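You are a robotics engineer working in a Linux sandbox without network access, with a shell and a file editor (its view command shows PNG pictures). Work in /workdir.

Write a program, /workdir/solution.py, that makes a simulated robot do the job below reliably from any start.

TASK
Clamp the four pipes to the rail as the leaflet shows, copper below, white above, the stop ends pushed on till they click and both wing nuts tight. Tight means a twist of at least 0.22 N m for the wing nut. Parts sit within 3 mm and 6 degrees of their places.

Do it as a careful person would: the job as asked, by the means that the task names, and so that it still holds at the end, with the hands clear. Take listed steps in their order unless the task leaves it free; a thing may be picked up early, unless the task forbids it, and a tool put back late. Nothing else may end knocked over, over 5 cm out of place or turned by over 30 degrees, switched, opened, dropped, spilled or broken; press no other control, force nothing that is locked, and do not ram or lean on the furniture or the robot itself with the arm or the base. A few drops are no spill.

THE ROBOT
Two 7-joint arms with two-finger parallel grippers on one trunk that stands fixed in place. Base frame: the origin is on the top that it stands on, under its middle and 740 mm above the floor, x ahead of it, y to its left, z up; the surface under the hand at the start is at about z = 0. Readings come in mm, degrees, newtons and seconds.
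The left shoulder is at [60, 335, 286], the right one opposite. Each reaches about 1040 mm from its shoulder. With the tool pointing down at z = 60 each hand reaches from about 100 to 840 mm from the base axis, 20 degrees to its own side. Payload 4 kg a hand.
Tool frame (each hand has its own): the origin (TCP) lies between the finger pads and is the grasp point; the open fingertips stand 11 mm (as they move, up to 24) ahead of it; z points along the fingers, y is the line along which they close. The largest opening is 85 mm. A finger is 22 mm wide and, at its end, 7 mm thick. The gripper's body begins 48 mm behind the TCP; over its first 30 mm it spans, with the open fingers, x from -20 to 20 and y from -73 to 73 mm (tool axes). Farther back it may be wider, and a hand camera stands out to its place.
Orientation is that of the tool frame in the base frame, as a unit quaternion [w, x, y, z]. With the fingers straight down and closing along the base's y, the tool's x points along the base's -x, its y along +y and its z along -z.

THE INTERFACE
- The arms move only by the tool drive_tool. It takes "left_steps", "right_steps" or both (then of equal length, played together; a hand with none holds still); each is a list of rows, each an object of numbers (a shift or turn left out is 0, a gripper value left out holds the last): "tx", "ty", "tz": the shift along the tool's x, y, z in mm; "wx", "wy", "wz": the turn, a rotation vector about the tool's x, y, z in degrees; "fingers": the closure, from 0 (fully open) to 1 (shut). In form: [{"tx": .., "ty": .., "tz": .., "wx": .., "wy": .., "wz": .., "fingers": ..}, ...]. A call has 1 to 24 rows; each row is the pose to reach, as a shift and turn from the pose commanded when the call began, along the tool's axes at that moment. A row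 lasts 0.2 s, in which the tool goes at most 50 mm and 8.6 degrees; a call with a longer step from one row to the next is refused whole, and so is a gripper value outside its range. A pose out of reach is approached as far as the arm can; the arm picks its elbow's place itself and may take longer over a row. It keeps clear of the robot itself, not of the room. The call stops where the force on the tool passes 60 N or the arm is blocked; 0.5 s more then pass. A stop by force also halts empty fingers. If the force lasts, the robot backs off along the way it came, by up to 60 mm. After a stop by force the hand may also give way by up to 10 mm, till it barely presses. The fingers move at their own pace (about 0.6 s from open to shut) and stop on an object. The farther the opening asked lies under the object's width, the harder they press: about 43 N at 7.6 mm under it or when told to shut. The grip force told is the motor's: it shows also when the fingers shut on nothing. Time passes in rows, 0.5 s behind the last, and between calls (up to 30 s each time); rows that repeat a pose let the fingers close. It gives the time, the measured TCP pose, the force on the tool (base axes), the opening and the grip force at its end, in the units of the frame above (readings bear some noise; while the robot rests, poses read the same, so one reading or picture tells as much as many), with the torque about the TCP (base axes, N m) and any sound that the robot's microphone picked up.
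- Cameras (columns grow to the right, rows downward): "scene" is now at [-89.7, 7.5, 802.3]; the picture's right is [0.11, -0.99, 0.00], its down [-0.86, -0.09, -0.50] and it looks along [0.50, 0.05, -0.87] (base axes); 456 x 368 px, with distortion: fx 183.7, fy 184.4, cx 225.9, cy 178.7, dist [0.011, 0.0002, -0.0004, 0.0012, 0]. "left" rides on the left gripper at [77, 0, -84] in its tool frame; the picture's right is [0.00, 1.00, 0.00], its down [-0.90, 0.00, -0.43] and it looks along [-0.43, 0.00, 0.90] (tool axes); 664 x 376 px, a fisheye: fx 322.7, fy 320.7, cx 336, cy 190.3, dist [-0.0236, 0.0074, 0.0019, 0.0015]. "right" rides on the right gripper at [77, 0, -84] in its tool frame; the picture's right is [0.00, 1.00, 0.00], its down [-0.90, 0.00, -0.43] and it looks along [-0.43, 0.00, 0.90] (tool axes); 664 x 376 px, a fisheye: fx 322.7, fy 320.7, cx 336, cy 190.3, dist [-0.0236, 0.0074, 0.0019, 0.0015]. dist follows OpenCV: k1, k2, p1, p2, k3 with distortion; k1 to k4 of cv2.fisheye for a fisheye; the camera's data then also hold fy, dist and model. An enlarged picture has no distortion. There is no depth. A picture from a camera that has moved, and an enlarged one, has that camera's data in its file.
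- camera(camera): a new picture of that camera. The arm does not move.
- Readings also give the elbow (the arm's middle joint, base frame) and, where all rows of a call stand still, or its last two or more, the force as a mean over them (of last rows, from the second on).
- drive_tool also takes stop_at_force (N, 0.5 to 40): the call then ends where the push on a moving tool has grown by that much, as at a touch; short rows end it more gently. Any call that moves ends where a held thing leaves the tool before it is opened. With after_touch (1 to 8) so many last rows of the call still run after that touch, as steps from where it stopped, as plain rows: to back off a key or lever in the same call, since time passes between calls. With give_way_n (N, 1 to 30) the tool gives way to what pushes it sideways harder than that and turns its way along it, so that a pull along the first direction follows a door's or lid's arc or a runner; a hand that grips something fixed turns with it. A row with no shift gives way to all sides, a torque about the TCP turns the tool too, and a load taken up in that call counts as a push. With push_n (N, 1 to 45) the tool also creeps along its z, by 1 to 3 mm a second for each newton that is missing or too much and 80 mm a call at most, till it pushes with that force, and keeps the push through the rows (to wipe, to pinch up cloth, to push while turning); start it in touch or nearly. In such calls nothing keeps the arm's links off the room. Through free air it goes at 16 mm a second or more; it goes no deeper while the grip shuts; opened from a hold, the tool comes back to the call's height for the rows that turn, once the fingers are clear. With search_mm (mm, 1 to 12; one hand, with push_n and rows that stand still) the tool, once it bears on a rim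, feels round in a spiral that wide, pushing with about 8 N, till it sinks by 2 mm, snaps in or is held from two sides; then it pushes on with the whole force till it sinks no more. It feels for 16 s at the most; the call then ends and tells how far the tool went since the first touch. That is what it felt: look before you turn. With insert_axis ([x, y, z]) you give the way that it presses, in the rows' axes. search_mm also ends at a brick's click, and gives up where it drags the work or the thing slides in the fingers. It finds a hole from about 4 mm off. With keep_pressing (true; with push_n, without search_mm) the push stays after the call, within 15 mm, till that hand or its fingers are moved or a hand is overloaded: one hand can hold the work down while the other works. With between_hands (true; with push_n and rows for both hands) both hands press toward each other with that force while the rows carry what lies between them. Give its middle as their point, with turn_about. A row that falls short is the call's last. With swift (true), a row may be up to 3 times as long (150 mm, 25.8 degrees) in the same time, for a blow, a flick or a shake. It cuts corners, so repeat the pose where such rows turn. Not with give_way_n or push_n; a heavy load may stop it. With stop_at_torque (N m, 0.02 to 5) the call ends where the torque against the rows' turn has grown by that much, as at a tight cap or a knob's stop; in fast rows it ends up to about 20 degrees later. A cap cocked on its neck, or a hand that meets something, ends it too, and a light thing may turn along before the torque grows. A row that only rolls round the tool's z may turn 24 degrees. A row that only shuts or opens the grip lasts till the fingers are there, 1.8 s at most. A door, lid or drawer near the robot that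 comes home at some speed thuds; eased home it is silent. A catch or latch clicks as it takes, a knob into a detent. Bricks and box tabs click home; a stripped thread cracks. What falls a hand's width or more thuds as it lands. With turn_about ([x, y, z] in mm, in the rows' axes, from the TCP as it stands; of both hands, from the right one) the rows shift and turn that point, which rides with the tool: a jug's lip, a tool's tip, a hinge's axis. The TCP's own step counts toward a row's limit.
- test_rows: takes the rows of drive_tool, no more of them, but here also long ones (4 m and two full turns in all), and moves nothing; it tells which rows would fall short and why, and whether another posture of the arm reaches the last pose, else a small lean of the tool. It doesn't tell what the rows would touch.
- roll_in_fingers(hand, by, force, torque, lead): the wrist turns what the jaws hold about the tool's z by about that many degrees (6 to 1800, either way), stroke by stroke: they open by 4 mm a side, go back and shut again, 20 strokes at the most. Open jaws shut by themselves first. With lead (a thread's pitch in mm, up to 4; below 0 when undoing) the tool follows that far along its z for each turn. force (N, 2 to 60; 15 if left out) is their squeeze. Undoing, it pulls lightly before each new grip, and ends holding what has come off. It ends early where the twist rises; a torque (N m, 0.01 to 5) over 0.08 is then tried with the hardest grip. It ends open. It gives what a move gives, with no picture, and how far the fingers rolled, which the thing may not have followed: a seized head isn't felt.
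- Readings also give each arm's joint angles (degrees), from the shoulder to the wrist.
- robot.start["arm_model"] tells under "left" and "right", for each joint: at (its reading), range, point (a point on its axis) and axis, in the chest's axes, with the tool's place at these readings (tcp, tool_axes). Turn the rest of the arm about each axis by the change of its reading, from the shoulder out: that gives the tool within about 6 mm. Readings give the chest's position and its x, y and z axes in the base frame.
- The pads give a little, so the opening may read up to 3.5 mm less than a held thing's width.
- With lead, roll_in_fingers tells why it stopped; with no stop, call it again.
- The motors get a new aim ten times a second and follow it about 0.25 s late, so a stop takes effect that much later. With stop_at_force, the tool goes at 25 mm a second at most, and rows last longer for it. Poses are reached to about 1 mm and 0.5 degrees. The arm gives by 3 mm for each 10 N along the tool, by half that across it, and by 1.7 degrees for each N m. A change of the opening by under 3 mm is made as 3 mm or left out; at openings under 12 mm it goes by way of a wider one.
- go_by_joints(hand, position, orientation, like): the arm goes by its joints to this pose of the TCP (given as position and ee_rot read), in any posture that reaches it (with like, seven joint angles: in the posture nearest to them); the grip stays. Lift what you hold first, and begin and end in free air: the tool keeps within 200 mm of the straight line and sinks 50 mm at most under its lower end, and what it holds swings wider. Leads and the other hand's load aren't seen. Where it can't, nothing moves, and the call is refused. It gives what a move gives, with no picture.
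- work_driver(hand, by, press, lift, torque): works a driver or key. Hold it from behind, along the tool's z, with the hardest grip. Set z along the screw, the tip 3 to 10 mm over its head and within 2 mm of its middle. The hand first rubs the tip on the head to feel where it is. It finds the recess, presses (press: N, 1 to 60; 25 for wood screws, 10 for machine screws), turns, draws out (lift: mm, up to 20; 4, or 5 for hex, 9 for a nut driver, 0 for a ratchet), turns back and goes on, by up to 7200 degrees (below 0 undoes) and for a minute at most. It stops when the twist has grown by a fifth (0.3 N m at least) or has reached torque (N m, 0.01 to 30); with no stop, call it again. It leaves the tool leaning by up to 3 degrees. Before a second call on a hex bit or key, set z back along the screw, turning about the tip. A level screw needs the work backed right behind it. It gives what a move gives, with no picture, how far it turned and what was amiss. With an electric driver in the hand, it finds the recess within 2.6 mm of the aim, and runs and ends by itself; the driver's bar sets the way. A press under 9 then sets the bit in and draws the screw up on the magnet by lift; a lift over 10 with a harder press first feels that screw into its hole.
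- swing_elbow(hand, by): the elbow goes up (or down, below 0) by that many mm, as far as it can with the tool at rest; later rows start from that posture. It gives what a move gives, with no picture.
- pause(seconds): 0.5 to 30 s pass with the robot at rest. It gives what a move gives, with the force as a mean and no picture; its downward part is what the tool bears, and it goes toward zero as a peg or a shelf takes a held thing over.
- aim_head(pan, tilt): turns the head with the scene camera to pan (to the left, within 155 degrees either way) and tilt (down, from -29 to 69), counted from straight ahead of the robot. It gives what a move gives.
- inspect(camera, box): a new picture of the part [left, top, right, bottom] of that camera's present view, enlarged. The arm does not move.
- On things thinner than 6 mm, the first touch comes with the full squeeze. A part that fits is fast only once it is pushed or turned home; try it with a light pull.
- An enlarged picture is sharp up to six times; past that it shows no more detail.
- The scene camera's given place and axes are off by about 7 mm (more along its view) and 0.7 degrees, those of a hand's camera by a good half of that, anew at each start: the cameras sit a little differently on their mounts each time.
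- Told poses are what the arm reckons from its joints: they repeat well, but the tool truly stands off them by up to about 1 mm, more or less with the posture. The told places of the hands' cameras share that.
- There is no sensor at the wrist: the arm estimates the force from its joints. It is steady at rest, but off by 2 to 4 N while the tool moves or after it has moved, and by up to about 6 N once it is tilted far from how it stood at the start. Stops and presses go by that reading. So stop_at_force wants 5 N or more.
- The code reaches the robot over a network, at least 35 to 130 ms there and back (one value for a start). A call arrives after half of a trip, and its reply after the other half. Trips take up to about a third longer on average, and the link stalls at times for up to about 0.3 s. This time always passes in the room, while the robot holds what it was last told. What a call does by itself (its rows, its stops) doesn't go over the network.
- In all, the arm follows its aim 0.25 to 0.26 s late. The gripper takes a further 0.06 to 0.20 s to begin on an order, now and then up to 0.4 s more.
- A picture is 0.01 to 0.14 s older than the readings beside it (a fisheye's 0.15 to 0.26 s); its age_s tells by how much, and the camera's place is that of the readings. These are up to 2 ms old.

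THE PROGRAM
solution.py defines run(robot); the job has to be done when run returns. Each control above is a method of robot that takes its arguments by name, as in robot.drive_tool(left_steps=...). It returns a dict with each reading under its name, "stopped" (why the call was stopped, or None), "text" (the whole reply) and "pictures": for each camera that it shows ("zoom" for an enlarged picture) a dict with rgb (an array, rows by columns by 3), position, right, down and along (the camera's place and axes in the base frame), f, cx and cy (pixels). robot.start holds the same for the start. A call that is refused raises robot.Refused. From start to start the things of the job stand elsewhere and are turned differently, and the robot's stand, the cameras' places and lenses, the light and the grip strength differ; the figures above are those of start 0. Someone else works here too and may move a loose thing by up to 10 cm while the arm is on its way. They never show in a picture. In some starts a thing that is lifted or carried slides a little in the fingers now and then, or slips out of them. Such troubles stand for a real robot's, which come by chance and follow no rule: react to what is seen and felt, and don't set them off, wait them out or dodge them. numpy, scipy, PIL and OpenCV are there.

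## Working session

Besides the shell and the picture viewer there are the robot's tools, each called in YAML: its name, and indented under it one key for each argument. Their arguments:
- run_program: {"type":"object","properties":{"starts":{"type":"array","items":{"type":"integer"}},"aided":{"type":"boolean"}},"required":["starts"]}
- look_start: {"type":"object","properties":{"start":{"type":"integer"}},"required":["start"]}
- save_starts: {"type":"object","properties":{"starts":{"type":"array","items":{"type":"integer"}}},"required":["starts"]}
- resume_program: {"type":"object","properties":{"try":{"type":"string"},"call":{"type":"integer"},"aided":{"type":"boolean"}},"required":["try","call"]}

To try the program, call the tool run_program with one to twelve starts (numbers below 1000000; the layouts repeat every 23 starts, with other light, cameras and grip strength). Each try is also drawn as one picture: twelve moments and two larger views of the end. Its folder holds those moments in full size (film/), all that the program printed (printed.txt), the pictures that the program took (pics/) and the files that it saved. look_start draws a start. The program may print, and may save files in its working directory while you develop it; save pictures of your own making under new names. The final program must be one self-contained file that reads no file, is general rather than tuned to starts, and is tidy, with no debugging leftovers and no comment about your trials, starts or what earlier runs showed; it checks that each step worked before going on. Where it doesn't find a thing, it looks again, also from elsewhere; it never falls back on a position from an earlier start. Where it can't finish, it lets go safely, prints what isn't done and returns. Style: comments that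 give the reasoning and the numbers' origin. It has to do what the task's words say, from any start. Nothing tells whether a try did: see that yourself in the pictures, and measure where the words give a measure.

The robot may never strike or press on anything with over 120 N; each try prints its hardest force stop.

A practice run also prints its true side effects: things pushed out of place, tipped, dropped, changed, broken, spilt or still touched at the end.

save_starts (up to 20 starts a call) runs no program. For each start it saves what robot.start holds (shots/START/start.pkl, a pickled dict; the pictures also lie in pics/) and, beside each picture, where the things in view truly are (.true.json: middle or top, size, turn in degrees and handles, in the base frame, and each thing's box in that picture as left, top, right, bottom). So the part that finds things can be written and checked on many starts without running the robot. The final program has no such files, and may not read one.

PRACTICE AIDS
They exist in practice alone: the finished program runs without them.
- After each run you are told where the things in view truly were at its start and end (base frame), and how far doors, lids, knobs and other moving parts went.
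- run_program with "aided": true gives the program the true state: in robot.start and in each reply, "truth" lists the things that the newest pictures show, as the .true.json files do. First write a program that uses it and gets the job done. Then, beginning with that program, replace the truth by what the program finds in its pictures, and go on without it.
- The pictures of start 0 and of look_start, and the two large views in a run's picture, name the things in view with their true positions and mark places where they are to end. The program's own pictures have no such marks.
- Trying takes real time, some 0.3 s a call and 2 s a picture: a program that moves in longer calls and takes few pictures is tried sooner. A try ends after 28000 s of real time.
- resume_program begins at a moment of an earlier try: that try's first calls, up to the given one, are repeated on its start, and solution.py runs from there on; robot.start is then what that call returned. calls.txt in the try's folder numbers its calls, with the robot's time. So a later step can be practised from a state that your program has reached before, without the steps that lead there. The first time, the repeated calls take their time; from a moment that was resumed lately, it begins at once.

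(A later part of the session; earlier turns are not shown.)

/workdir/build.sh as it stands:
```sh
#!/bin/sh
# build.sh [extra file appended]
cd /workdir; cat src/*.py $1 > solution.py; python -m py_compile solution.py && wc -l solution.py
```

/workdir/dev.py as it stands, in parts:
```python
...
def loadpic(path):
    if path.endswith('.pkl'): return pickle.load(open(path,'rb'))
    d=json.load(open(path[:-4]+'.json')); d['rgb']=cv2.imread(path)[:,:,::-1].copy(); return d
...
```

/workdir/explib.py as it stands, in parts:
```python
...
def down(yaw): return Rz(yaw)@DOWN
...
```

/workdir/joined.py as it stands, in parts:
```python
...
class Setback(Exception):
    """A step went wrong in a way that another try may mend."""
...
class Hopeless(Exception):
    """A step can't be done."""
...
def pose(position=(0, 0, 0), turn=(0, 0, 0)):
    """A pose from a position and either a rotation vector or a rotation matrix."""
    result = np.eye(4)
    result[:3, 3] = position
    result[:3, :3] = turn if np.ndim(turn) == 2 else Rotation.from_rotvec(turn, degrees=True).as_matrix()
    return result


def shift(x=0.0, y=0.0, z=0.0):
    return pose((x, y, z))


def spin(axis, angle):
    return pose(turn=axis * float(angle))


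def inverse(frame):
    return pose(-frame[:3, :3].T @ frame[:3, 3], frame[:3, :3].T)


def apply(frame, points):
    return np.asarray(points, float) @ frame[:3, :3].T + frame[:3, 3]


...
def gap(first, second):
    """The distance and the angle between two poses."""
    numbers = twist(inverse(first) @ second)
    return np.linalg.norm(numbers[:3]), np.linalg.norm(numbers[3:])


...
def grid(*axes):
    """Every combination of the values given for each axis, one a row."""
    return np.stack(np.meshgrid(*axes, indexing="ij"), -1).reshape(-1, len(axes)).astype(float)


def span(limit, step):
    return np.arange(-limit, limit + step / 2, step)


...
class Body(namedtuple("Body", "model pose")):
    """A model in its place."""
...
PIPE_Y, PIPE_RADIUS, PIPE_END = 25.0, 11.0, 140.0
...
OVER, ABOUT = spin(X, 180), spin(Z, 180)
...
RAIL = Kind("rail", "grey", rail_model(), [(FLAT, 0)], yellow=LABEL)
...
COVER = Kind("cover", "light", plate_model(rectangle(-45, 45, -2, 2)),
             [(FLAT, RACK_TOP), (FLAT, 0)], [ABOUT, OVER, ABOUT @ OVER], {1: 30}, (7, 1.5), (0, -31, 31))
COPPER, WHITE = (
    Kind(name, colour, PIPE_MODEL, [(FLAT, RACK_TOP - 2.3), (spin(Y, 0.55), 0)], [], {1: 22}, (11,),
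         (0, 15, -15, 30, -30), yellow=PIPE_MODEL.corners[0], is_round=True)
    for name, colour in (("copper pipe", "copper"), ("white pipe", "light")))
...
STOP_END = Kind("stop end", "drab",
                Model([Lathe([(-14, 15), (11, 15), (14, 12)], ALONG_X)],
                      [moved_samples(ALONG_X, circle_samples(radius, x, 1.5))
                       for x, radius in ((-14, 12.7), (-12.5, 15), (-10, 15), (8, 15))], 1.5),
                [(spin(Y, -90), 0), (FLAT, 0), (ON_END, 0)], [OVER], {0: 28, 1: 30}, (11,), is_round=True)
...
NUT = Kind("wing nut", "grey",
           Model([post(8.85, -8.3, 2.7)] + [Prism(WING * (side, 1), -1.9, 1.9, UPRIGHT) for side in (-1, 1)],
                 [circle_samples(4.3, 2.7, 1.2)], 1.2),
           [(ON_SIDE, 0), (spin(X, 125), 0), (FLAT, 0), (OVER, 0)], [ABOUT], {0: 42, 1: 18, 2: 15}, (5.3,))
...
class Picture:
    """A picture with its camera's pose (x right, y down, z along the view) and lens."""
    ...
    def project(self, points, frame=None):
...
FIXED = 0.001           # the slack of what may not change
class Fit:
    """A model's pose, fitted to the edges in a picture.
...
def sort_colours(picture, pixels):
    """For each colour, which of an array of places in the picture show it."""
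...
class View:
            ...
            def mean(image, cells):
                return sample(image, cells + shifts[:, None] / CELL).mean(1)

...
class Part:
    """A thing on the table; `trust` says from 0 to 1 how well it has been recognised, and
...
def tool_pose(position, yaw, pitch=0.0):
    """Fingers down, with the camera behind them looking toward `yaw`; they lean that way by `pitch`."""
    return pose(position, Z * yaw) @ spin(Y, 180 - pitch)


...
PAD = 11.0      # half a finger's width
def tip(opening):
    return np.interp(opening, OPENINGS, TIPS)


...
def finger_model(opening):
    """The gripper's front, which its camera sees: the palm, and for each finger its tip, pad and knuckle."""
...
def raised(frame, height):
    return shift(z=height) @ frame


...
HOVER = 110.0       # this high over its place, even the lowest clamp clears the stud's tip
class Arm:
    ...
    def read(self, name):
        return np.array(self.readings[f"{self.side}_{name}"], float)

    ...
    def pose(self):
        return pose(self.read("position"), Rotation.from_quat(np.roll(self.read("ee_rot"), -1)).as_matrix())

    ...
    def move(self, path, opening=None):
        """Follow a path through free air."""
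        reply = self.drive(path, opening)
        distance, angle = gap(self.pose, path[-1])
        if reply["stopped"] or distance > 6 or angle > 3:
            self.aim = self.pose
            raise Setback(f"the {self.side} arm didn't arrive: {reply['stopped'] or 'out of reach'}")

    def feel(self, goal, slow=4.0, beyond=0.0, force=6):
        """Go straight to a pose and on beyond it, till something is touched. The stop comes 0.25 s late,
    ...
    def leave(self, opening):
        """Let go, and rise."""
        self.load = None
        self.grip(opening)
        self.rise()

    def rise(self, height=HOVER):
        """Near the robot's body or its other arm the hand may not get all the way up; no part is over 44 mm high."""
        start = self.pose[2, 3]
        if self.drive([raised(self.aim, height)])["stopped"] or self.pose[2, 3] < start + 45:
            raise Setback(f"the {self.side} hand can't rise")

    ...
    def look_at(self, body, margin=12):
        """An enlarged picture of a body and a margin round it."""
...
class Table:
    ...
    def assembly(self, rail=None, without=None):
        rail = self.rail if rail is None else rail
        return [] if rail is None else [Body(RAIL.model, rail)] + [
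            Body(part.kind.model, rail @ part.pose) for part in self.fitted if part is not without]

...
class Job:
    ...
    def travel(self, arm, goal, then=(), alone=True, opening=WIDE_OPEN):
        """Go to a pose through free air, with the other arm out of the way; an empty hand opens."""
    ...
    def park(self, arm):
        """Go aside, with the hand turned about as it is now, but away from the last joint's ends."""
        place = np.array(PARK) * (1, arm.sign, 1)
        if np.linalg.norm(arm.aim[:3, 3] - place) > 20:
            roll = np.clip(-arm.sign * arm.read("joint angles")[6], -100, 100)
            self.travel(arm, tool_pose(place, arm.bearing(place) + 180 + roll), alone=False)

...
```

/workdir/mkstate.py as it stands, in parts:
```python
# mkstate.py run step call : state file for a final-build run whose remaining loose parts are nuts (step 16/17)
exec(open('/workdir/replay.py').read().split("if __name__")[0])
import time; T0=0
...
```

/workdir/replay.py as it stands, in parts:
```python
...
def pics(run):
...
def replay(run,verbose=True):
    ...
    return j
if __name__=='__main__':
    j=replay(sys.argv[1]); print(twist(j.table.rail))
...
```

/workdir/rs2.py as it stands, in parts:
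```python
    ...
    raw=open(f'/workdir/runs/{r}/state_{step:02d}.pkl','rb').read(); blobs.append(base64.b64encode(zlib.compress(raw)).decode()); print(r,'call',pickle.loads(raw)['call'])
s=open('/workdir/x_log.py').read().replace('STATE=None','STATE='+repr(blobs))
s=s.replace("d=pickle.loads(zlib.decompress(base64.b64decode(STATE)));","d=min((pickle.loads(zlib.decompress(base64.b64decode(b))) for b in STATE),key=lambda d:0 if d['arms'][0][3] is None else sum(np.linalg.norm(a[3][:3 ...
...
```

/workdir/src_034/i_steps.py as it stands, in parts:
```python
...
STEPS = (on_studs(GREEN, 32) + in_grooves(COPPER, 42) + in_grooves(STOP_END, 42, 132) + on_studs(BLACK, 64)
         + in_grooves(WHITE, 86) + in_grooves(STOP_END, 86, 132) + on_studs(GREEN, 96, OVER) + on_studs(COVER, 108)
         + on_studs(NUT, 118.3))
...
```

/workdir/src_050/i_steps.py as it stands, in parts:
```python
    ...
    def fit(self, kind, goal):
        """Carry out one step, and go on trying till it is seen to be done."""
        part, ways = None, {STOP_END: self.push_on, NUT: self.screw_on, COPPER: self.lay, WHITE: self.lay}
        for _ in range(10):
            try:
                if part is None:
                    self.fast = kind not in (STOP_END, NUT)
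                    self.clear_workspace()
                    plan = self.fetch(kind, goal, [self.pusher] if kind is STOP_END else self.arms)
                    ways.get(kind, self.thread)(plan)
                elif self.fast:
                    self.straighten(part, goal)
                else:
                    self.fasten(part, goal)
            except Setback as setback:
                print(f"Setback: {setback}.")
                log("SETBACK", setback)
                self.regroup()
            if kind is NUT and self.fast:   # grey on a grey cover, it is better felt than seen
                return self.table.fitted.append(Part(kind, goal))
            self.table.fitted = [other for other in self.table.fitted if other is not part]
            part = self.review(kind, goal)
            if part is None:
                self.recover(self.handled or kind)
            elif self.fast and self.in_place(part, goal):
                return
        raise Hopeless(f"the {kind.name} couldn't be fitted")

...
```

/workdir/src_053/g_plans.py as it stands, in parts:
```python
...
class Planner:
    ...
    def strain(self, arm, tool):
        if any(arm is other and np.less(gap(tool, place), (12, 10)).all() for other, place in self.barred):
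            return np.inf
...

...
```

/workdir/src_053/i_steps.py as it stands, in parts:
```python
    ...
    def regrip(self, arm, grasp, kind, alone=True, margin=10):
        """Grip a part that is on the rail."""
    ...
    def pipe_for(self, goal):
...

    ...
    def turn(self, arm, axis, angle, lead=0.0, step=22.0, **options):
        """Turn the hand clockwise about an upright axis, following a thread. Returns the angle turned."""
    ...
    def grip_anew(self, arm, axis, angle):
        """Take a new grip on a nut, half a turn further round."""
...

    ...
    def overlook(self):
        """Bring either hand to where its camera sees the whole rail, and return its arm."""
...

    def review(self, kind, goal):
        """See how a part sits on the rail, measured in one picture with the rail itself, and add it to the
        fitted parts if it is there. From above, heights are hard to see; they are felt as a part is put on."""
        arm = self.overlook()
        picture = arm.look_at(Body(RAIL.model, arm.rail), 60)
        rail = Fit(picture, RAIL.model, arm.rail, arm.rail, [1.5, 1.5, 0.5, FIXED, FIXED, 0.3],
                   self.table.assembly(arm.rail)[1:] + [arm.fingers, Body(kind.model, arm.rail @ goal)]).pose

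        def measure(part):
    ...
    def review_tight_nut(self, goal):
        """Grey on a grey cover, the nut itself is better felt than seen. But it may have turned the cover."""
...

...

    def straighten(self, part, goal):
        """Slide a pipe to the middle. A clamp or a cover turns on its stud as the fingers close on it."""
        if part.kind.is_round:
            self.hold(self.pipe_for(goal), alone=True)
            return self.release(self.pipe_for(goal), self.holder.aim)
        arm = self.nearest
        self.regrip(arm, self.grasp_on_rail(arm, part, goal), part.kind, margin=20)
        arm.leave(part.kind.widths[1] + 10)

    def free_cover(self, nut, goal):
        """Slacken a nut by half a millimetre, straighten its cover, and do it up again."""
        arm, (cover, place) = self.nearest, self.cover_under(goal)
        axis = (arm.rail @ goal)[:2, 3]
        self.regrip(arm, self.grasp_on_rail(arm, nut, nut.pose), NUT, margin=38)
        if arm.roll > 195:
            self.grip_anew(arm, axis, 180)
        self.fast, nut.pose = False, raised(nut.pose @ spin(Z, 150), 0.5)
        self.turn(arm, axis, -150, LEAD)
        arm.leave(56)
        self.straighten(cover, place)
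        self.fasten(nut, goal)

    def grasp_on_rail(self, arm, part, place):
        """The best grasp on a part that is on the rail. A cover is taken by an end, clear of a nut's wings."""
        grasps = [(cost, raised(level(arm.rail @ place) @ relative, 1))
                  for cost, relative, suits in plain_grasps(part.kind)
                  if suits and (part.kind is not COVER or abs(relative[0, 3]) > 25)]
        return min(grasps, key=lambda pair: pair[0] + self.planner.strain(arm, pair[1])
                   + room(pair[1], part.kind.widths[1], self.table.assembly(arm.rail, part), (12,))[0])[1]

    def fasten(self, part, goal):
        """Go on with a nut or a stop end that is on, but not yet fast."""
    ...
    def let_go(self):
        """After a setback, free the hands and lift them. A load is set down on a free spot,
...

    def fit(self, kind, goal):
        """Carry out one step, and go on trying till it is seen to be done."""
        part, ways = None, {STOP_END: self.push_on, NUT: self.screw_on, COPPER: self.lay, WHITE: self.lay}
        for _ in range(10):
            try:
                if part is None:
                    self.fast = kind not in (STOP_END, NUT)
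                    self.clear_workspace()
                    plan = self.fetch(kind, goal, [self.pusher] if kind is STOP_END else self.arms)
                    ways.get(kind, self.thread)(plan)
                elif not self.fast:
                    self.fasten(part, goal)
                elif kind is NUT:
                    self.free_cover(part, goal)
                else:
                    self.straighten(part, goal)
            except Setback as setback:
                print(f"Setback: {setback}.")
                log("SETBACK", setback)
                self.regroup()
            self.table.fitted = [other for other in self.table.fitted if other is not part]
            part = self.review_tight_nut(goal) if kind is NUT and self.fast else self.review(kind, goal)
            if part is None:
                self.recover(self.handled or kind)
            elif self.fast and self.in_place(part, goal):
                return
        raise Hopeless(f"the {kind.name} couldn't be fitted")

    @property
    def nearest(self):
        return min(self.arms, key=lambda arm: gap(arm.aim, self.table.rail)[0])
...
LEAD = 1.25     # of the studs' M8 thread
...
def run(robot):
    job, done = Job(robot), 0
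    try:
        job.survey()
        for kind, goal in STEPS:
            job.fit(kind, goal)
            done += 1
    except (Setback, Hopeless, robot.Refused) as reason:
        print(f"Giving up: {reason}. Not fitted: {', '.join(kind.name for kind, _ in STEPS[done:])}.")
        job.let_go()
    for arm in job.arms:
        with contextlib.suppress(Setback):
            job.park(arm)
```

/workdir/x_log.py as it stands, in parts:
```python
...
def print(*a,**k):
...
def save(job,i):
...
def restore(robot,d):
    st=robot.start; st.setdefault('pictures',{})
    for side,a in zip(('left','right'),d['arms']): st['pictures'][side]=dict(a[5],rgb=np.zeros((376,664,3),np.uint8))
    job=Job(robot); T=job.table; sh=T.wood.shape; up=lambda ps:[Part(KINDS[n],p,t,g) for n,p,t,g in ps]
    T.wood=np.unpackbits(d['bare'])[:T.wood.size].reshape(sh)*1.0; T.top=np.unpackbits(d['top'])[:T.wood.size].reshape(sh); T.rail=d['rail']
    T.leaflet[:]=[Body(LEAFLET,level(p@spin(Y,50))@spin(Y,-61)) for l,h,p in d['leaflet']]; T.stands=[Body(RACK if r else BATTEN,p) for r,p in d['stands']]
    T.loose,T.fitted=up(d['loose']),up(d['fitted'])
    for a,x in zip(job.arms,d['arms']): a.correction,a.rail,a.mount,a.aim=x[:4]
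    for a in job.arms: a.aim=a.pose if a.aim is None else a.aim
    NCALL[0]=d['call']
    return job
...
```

```bash
cd /workdir; grep -n "def tool_pose" -A6 src/*.py; grep -n "^PAD\|^OPENINGS\|^CLOSURES\|^def tip" -A1 src/*.py; grep -n "def strain" -A8 src/g_plans.py; python - <<'E'
s=open('/workdir/src/i_steps.py').read()
a=s.index("    def review(self, kind, goal):"); b=s.index("    def straighten(self, part, goal):")
s=s[:a]+'''    def sight_rail(self, newcomers=()):
        """A picture of the whole rail, the rail's pose in it, and the fingers that hide some of it."""
        arm = self.overlook()
        picture = arm.look_at(Body(RAIL.model, arm.rail), 60)
        screens = [Body(part.kind.model, arm.rail @ part.pose) for part in [*self.table.fitted, *newcomers]]
        fit = Fit(picture, RAIL.model, arm.rail, arm.rail, [1.5, 1.5, 0.5, FIXED, FIXED, 0.3], screens + [arm.fingers])
        return picture, fit.pose, arm.fingers

    def measure(self, part, picture, rail, fingers):
        """Correct the pose of a part on the rail, if it is seen there. From above, heights are hard to see;
        they are felt as a part is put on."""
        places, screens = [rail @ part.pose], self.table.assembly(rail, part) + [fingers]
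        if part.kind is NUT:    # it may stand at any height and turn of its thread
            places = [places[0] @ spin(Z, yaw) for yaw in range(0, 180, 15)]
            slack, trials = [0.7, 0.7, 6, FIXED, FIXED, 10], grid([0], [0], range(0, 9, 2), [0], [0], span(6, 3))
        elif part.kind.is_round:
            slack, trials = [15, 1, FIXED, FIXED, FIXED, 0.3], grid(span(30, 1), [0], [0], [0], [0], [0])
        else:
            slack, trials = [1, 1, 0.3, 0.3, 0.3, 10], grid([0], [0], [0], [0], [0], span(20, 2))
        fit = max((Fit(picture, part.kind.model, place, pose(place[:3, 3], rail[:3, :3]), slack, screens, trials)
                   for place in places), key=lambda fit: fit.support)
        # The part below may have much the same outline, but not the same colour.
        colours = sort_colours(picture, picture.project(apply(fit.pose, part.kind.model.core))[None])
        log("review", part.kind.name, fit.support, colours[part.kind.colours[0]].mean(), fit.change, fit=fit)
        if fit.support < (0.3 if part.kind is NUT else 0.4) or colours[part.kind.colours[0]].mean() < 0.4:
            return False
        seen = inverse(rail) @ fit.pose
        part.pose = shift(seen[0, 3] - part.pose[0, 3]) @ part.pose if part.kind.is_round else seen
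        return True

    def review(self, kind, goal):
        """See how a new part sits on the rail, and add it to the fitted parts if it is there."""
        part = Part(kind, goal)
        sight = self.sight_rail([part])
        if self.measure(part, *sight):
            self.table.fitted.append(part)
        if kind is STOP_END:
            self.measure(self.pipe_for(goal), *sight)
        return part if part in self.table.fitted else None

    def in_place(self, part, goal):
        """Within half of what the task allows. A bare pipe is centred anyway after its stop end is on."""
        if part.kind.is_round:
            return abs(self.pipe_for(goal).pose[0, 3]) < (1.5 if part.kind is STOP_END else 5)
        return gap(part.pose, goal)[1] < 3

'''+s[b:]
a=s.index("    def free_cover(self"); b=s.index("    def grasp_on_rail(self")
s=s[:a]+s[b:]
s=s.replace('''    def fit(self, kind, goal):
        """Carry out one step, and go on trying till it is seen to be done."""
        part, ways = None, {STOP_END: self.push_on, NUT: self.screw_on, COPPER: self.lay, WHITE: self.lay}
''','''    def fit(self, kind, goal, part=None):
        """Carry out one step, or finish it for a part that is on, and go on trying till it is seen to be done."""
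        self.fast, ways = False, {STOP_END: self.push_on, NUT: self.screw_on, COPPER: self.lay, WHITE: self.lay}
''')
s=s.replace('''                elif not self.fast:
                    self.fasten(part, goal)
                elif kind is NUT:
                    self.free_cover(part, goal)
                else:
                    self.straighten(part, goal)
''','''                elif self.fast:
                    self.straighten(part, goal)
                else:
                    self.fasten(part, goal)
''')
s=s.replace('''            part = self.review_tight_nut(goal) if kind is NUT and self.fast else self.review(kind, goal)
''','''            if kind is NUT and self.fast:   # grey on a grey cover, it is better felt than seen
                return self.table.fitted.append(Part(kind, pose(goal[:3, 3], Z * self.wings)))
            part = self.review(kind, goal)
''')
s=s.replace('''    @property
    def nearest(self):''','''    # ---- the last check

    def find_jolted(self):
        """The covers and stop ends that are off their places by over three quarters of what the task allows.
        A stop end is seen better than its pipe, and tells where that is."""
        sight = self.sight_rail()
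        return [(part, goal) for part, (kind, goal) in zip(self.table.fitted, STEPS)
                if kind in (COVER, STOP_END) and self.measure(part, *sight)
                and (gap(part.pose, goal)[1] > 4.5 if kind is COVER else gap(part.pose, goal)[0] > 2.25)]

    def slacken(self, nut):
        """Undo a nut by half a millimetre."""
        arm = self.nearest
        axis = (arm.rail @ nut.pose)[:2, 3]
        self.regrip(arm, self.grasp_on_rail(arm, nut, nut.pose), NUT, margin=38)
        if arm.roll > 195:
            self.grip_anew(arm, axis, 180)
        nut.pose = raised(nut.pose @ spin(Z, 150), 0.5)
        self.turn(arm, axis, -150, LEAD)
        arm.leave(56)

    def push_back(self, stop_end, goal):
        """Push a pipe in its clamps to the middle, by the end that stands out. The fingertips, 14 mm apart,
        meet that end's rim, and the hand leans away from a pipe above."""
        offset = (stop_end.pose - goal)[0, 3]
        end = goal @ (shift(14) if offset > 0 else shift(-PIPE_END - goal[0, 3]) @ ABOUT)
        touch, start = (end @ tool_pose((back, 0, -2), 0, -15) @ shift(-PAD, 0, -tip(14))
                        for back in (0, abs(offset) + 6))
        arm = min(self.arms, key=lambda arm: self.planner.strain(arm, arm.rail @ start))
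        self.travel(arm, raised(arm.rail @ start, HOVER), then=[arm.rail @ start], opening=14)
        if arm.feel(arm.rail @ start, force=8) > 2.5:
            raise Setback(f"the {arm.side} hand met something on its way to a pipe's end")
        arm.feel(arm.rail @ touch, slow=abs(offset) + 6, force=10)
        arm.move([arm.rail @ start])
        arm.rise()

    def true_up(self):
        """A nut may jolt the parts under it as it comes down on them. If so, both nuts are slackened, and
        done up again once those parts have been put right, from the top down."""
        for _ in range(4):
            jolted, nuts = self.find_jolted(), self.table.fitted[-2:]
            if not jolted:
                return
            try:
                for nut in nuts:
                    self.slacken(nut)
                for part, goal in reversed(jolted):
                    (self.straighten if part.kind is COVER else self.push_back)(part, goal)
            except Setback as setback:
                print(f"Setback: {setback}.")
                self.let_go()
            for nut, (kind, goal) in zip(nuts, STEPS[-2:]):
                self.fit(kind, goal, nut)
        raise Hopeless("a cover or a pipe doesn't stay in its place")

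    @property
    def nearest(self):''')
s=s.replace('''            done += 1
    except (Setback, Hopeless, robot.Refused) as reason:
        print(f"Giving up: {reason}. Not fitted: {', '.join(kind.name for kind, _ in STEPS[done:])}.")
''','''            done += 1
        job.true_up()
    except (Setback, Hopeless, robot.Refused) as reason:
        print(f"Giving up: {reason}. Not fitted: {', '.join(kind.name for kind, _ in STEPS[done:]) or 'nothing'}.")
''')
open('/workdir/src/i_steps.py','w').write(s)
x=open('/workdir/x_log.py').read()
x=x.replace("    for a in job.arms:\n        with contextlib.suppress(Setback): job.park(a)","    save(job,18)\n    try: job.true_up()\n    except (Setback,Hopeless) as e: traceback.print_exc(); print('SETBACK',e); return\n    for a in job.arms:\n        with contextlib.suppress(Setback): job.park(a)")
open('/workdir/x_log.py','w').write(x)
E
grep -c true_up x_log.py; python final.py
cat > t.py <<'E'
exec(open('/workdir/replay.py').read().split("if __name__")[0])
for run in sys.argv[1:]:
    j=replay(run,False); T=j.table; f=[f for f in pics(run) if 'zoom' in f][-1]; d=loadpic(f); res=[]
    for a in j.arms:
        T.fitted=[Part(k,g) for k,g in STEPS]; p=Picture(d,a.correction); fin=Body(finger_model(85),p.told@inverse(a.mount))
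        r=Fit(p,RAIL.model,a.rail,a.rail,[1.5,1.5,.5,FIXED,FIXED,.3],T.assembly(a.rail)[1:]+[fin]); res.append((r.merit,a.side,p,r.pose,fin))
    _,side,p,rail,fin=max(res,key=lambda r:r[0]); L=[]
    def log(*a,**k): L.append((round(float(a[2]),2),round(float(a[3]),2),round(float(a[4][0 if 'stop' in a[1] else 5]),1)))
    for part in T.fitted:
        if part.kind in (COVER,STOP_END): j.measure(part,p,rail,fin)
    print(run,side,L)
    def log(*a,**k): pass
E
python t.py 054_start23011 054_start23012 054_start23013 > a.txt & python t.py 054_start23014 054_start23015 054_start23017; wait; cat a.txt
```

```text
src/e_arms.py:3:def tool_pose(position, yaw, pitch=0.0):
src/e_arms.py-4-    """Fingers down, with the camera behind them looking toward `yaw`; they lean that way by `pitch`."""
src/e_arms.py-5-    return pose(position, Z * yaw) @ spin(Y, 180 - pitch)
src/e_arms.py-6-
src/e_arms.py-7-
src/e_arms.py-8-def yaw_and_pitch(tool):
src/e_arms.py-9-    yaw = heading(tool[:3, 1]) - 90
src/e_arms.py:14:OPENINGS = (0, 21.7, 29.4, 38.4, 51.1, 68.5, 85.2)
src/e_arms.py:15:CLOSURES = (1, 0.75, 0.65, 0.55, 0.4, 0.2, 0)
src/e_arms.py-16-TIPS = (24.1, 24.2, 24, 22.9, 21, 17, 11)
--
src/e_arms.py:18:PAD = 11.0      # half a finger's width
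src/e_arms.py-19-
--
src/e_arms.py:21:def tip(opening):
src/e_arms.py-22-    return np.interp(opening, OPENINGS, TIPS)
--
src/g_plans.py:10:def tippings(kind):
src/g_plans.py-11-    """Pairs of the hand's pitch as it takes a part, and the turn by which it then tips it. A nut rights
--
src/g_plans.py:68:def tipping_grasps(kind, place, moves):
src/g_plans.py-69-    """Grasps of a part that lies the wrong way up, for some pairs of a pitch and a turn; with their costs,
142:    def strain(self, arm, tool):
143-        if any(arm is other and np.less(gap(tool, place), (12, 10)).all() for other, place in self.barred):
144-            return np.inf
145-        return max(arm.chain.cost(tool), arm.chain.cost(raised(tool, HOVER)))
146-
147-    def options(self, part, goal, fitters):
148-        """Ways to take a part: to fit it, to tip it toward the right way up, or to move it where it is handier."""
149-        kind, turns = part.kind, 0 if part.stray else min(turns_needed(part.kind, part.pose, goal), 3)
150-        # Two turns are seldom needed, so first look at a part that may lie otherwise than it seemed.
1
LOCAL edges eye
UNDEFINED set() 2387 lines
054_start23014 left [(0.69, 0.97, 0.7), (0.8, 0.81, 0.5), (0.57, 0.94, 2.9), (0.77, 0.96, 8.8), (0.51, 0.82, 0.1), (0.69, 0.85, 1.7)]
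054_start23015 right [(0.86, 0.9, -0.5), (0.75, 0.99, 0.1), (0.84, 1.0, 1.3), (0.83, 1.0, 0.7), (0.68, 0.97, -0.4), (0.65, 0.91, -0.3)]
054_start23017 left [(0.7, 0.9, 1.1), (0.76, 0.86, 1.4), (0.76, 0.97, -0.4), (0.78, 0.96, 0.3), (0.56, 0.97, 0.1), (0.58, 0.96, -0.4)]
054_start23011 right [(0.8, 0.9, 0.5), (0.72, 0.97, 0.6), (0.84, 0.96, -0.1), (0.81, 1.0, 0.9), (0.62, 0.97, -0.4), (0.65, 0.93, -0.3)]
054_start23012 right [(0.75, 0.96, 0.3), (0.62, 1.0, 1.6), (0.71, 1.0, 1.3), (0.71, 1.0, 0.6), (0.6, 0.97, -1.3), (0.67, 0.91, 0.3)]
054_start23013 left [(0.82, 0.97, 0.7), (0.89, 0.89, 0.8), (0.69, 0.95, 0.6), (0.8, 0.96, 1.1), (0.61, 0.88, -0.2), (0.53, 0.89, -0.0)]
```

```bash
cd /workdir && ls && cat mkstate.py && cat rs2.py
```

```text
__pycache__
a.png
a.txt
arm_sim.py
b.png
build.sh
c0.npy
cal0R.pkl
dbg.sh
dev.py
e1.py
ed.py
ed1.py
ed2.py
ed3.py
ev.py
ev0.txt
ev1.txt
ev_0.pkl
ev_1.pkl
exp.py
explib.py
fault.py
final.py
joined.py
leaf.png
leaf0.py
leaf1.py
leaf2.py
leaf3.py
leaf4.py
leaf_ev.py
leaf_fit.py
leaf_fit2.py
leaf_tri.py
leafmaps.pkl
lee_ev.py
m.png
mk.sh
mkstate.py
mont.py
near2.py
near_ev.py
nutend.py
nutfit.py
nutg.png
nutg.py
nutstat.py
o.png
p0.txt
p1.txt
park_ev.py
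pics
pipepos.py
plan_ev.py
replay.py
revtest.py
rs.py
rs2.py
runs
scan.py
shots
show.sh
small_ev.py
small_sum.py
solution.py
src
src_034
src_038
src_039
src_040
src_043
src_048
src_049
src_050
src_053
st.py
start0
stray_dev.py
sub.py
survey_ev.py
t.py
t1.py
t135.py
t2.py
t3.py
t31.py
t4.py
t_lee.py
top_ev.py
truthlib.py
x_dbg.py
x_fault.py
x_log.py
x_nut.py
x_nut2.py
x_res.py
x_survey.py
# mkstate.py run step call : state file for a final-build run whose remaining loose parts are nuts (step 16/17)
exec(open('/workdir/replay.py').read().split("if __name__")[0])
import time; T0=0
run,step,call=sys.argv[1],int(sys.argv[2]),int(sys.argv[3]); j=replay(run,False); T=j.table
T.fitted=[Part(k,g) for k,g in STEPS[:step]]
T.loose=[p for p in T.loose if p.kind is NUT and any(np.hypot(*(p.pose[:2,3]-q))<20 for q in eval(sys.argv[4]))]
print([p.pose[:3,3] for p in T.loose])
for a in j.arms: a.aim=None
NCALL[0]=call; os.chdir(f'runs/{run}'); save(j,step)
# rs2.py step run run ... : resume build for several runs, printing the covers' true yaw (aided)
import sys,pickle,base64,zlib,subprocess
step=int(sys.argv[1]); blobs=[]
for r in sys.argv[2:]:
    raw=open(f'/workdir/runs/{r}/state_{step:02d}.pkl','rb').read(); blobs.append(base64.b64encode(zlib.compress(raw)).decode()); print(r,'call',pickle.loads(raw)['call'])
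s=open('/workdir/x_log.py').read().replace('STATE=None','STATE='+repr(blobs))
s=s.replace("d=pickle.loads(zlib.decompress(base64.b64decode(STATE)));","d=min((pickle.loads(zlib.decompress(base64.b64decode(b))) for b in STATE),key=lambda d:0 if d['arms'][0][3] is None else sum(np.linalg.norm(a[3][:3,3]-robot.start[k+'_position']) for a,k in zip(d['arms'],('left','right'))));")
s=s.replace("            return out\n        return f","""            if n=='drive_tool':
                t=out.get('truth') or []
                t=t.get('things',[]) if isinstance(t,dict) else t
                if not any('cover' in x['name'] for x in t):
                    t=s.r.camera(camera='scene').get('truth') or []; t=t.get('things',[]) if isinstance(t,dict) else t
                c={(x['name'][:6],*map(int,x['centre']),int(x['yaw']) if 'stop' not in x['name'] and 'nut' not in x['name'] else 0,x['tilt']) for x in t}
                if c-(LASTC[0] or set()): log('TRUTH',sorted(c-(LASTC[0] or set())),out['left_wrist_force'],out['right_wrist_force'])
                LASTC[0]=c
            return out
        return f""").replace("class Counted:","LASTC=[None]\nclass Counted:")
import os
if os.environ.get('TWIST'):
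    s=s.replace("    for i,(kind,goal) in list(enumerate(STEPS))[first:]:","""    for (k,g),ang in zip(STEPS[14:16],eval(%r)):
        arm=job.nearest; gs=[level(arm.rail@g)@grasp_at(0*X,f,0,1.5,30) for f in (0,180)]
        job.regrip(arm,min(gs,key=lambda t:job.planner.strain(arm,t)),COVER); job.turn(arm,(arm.rail@g)[:2,3],ang); arm.leave(44); log('TWISTED',ang)
    for i,(kind,goal) in list(enumerate(STEPS))[first:]:""" % os.environ['TWIST'])
open('/workdir/x_res.py','w').write(s); subprocess.run(['/workdir/build.sh','x_res.py'])
```

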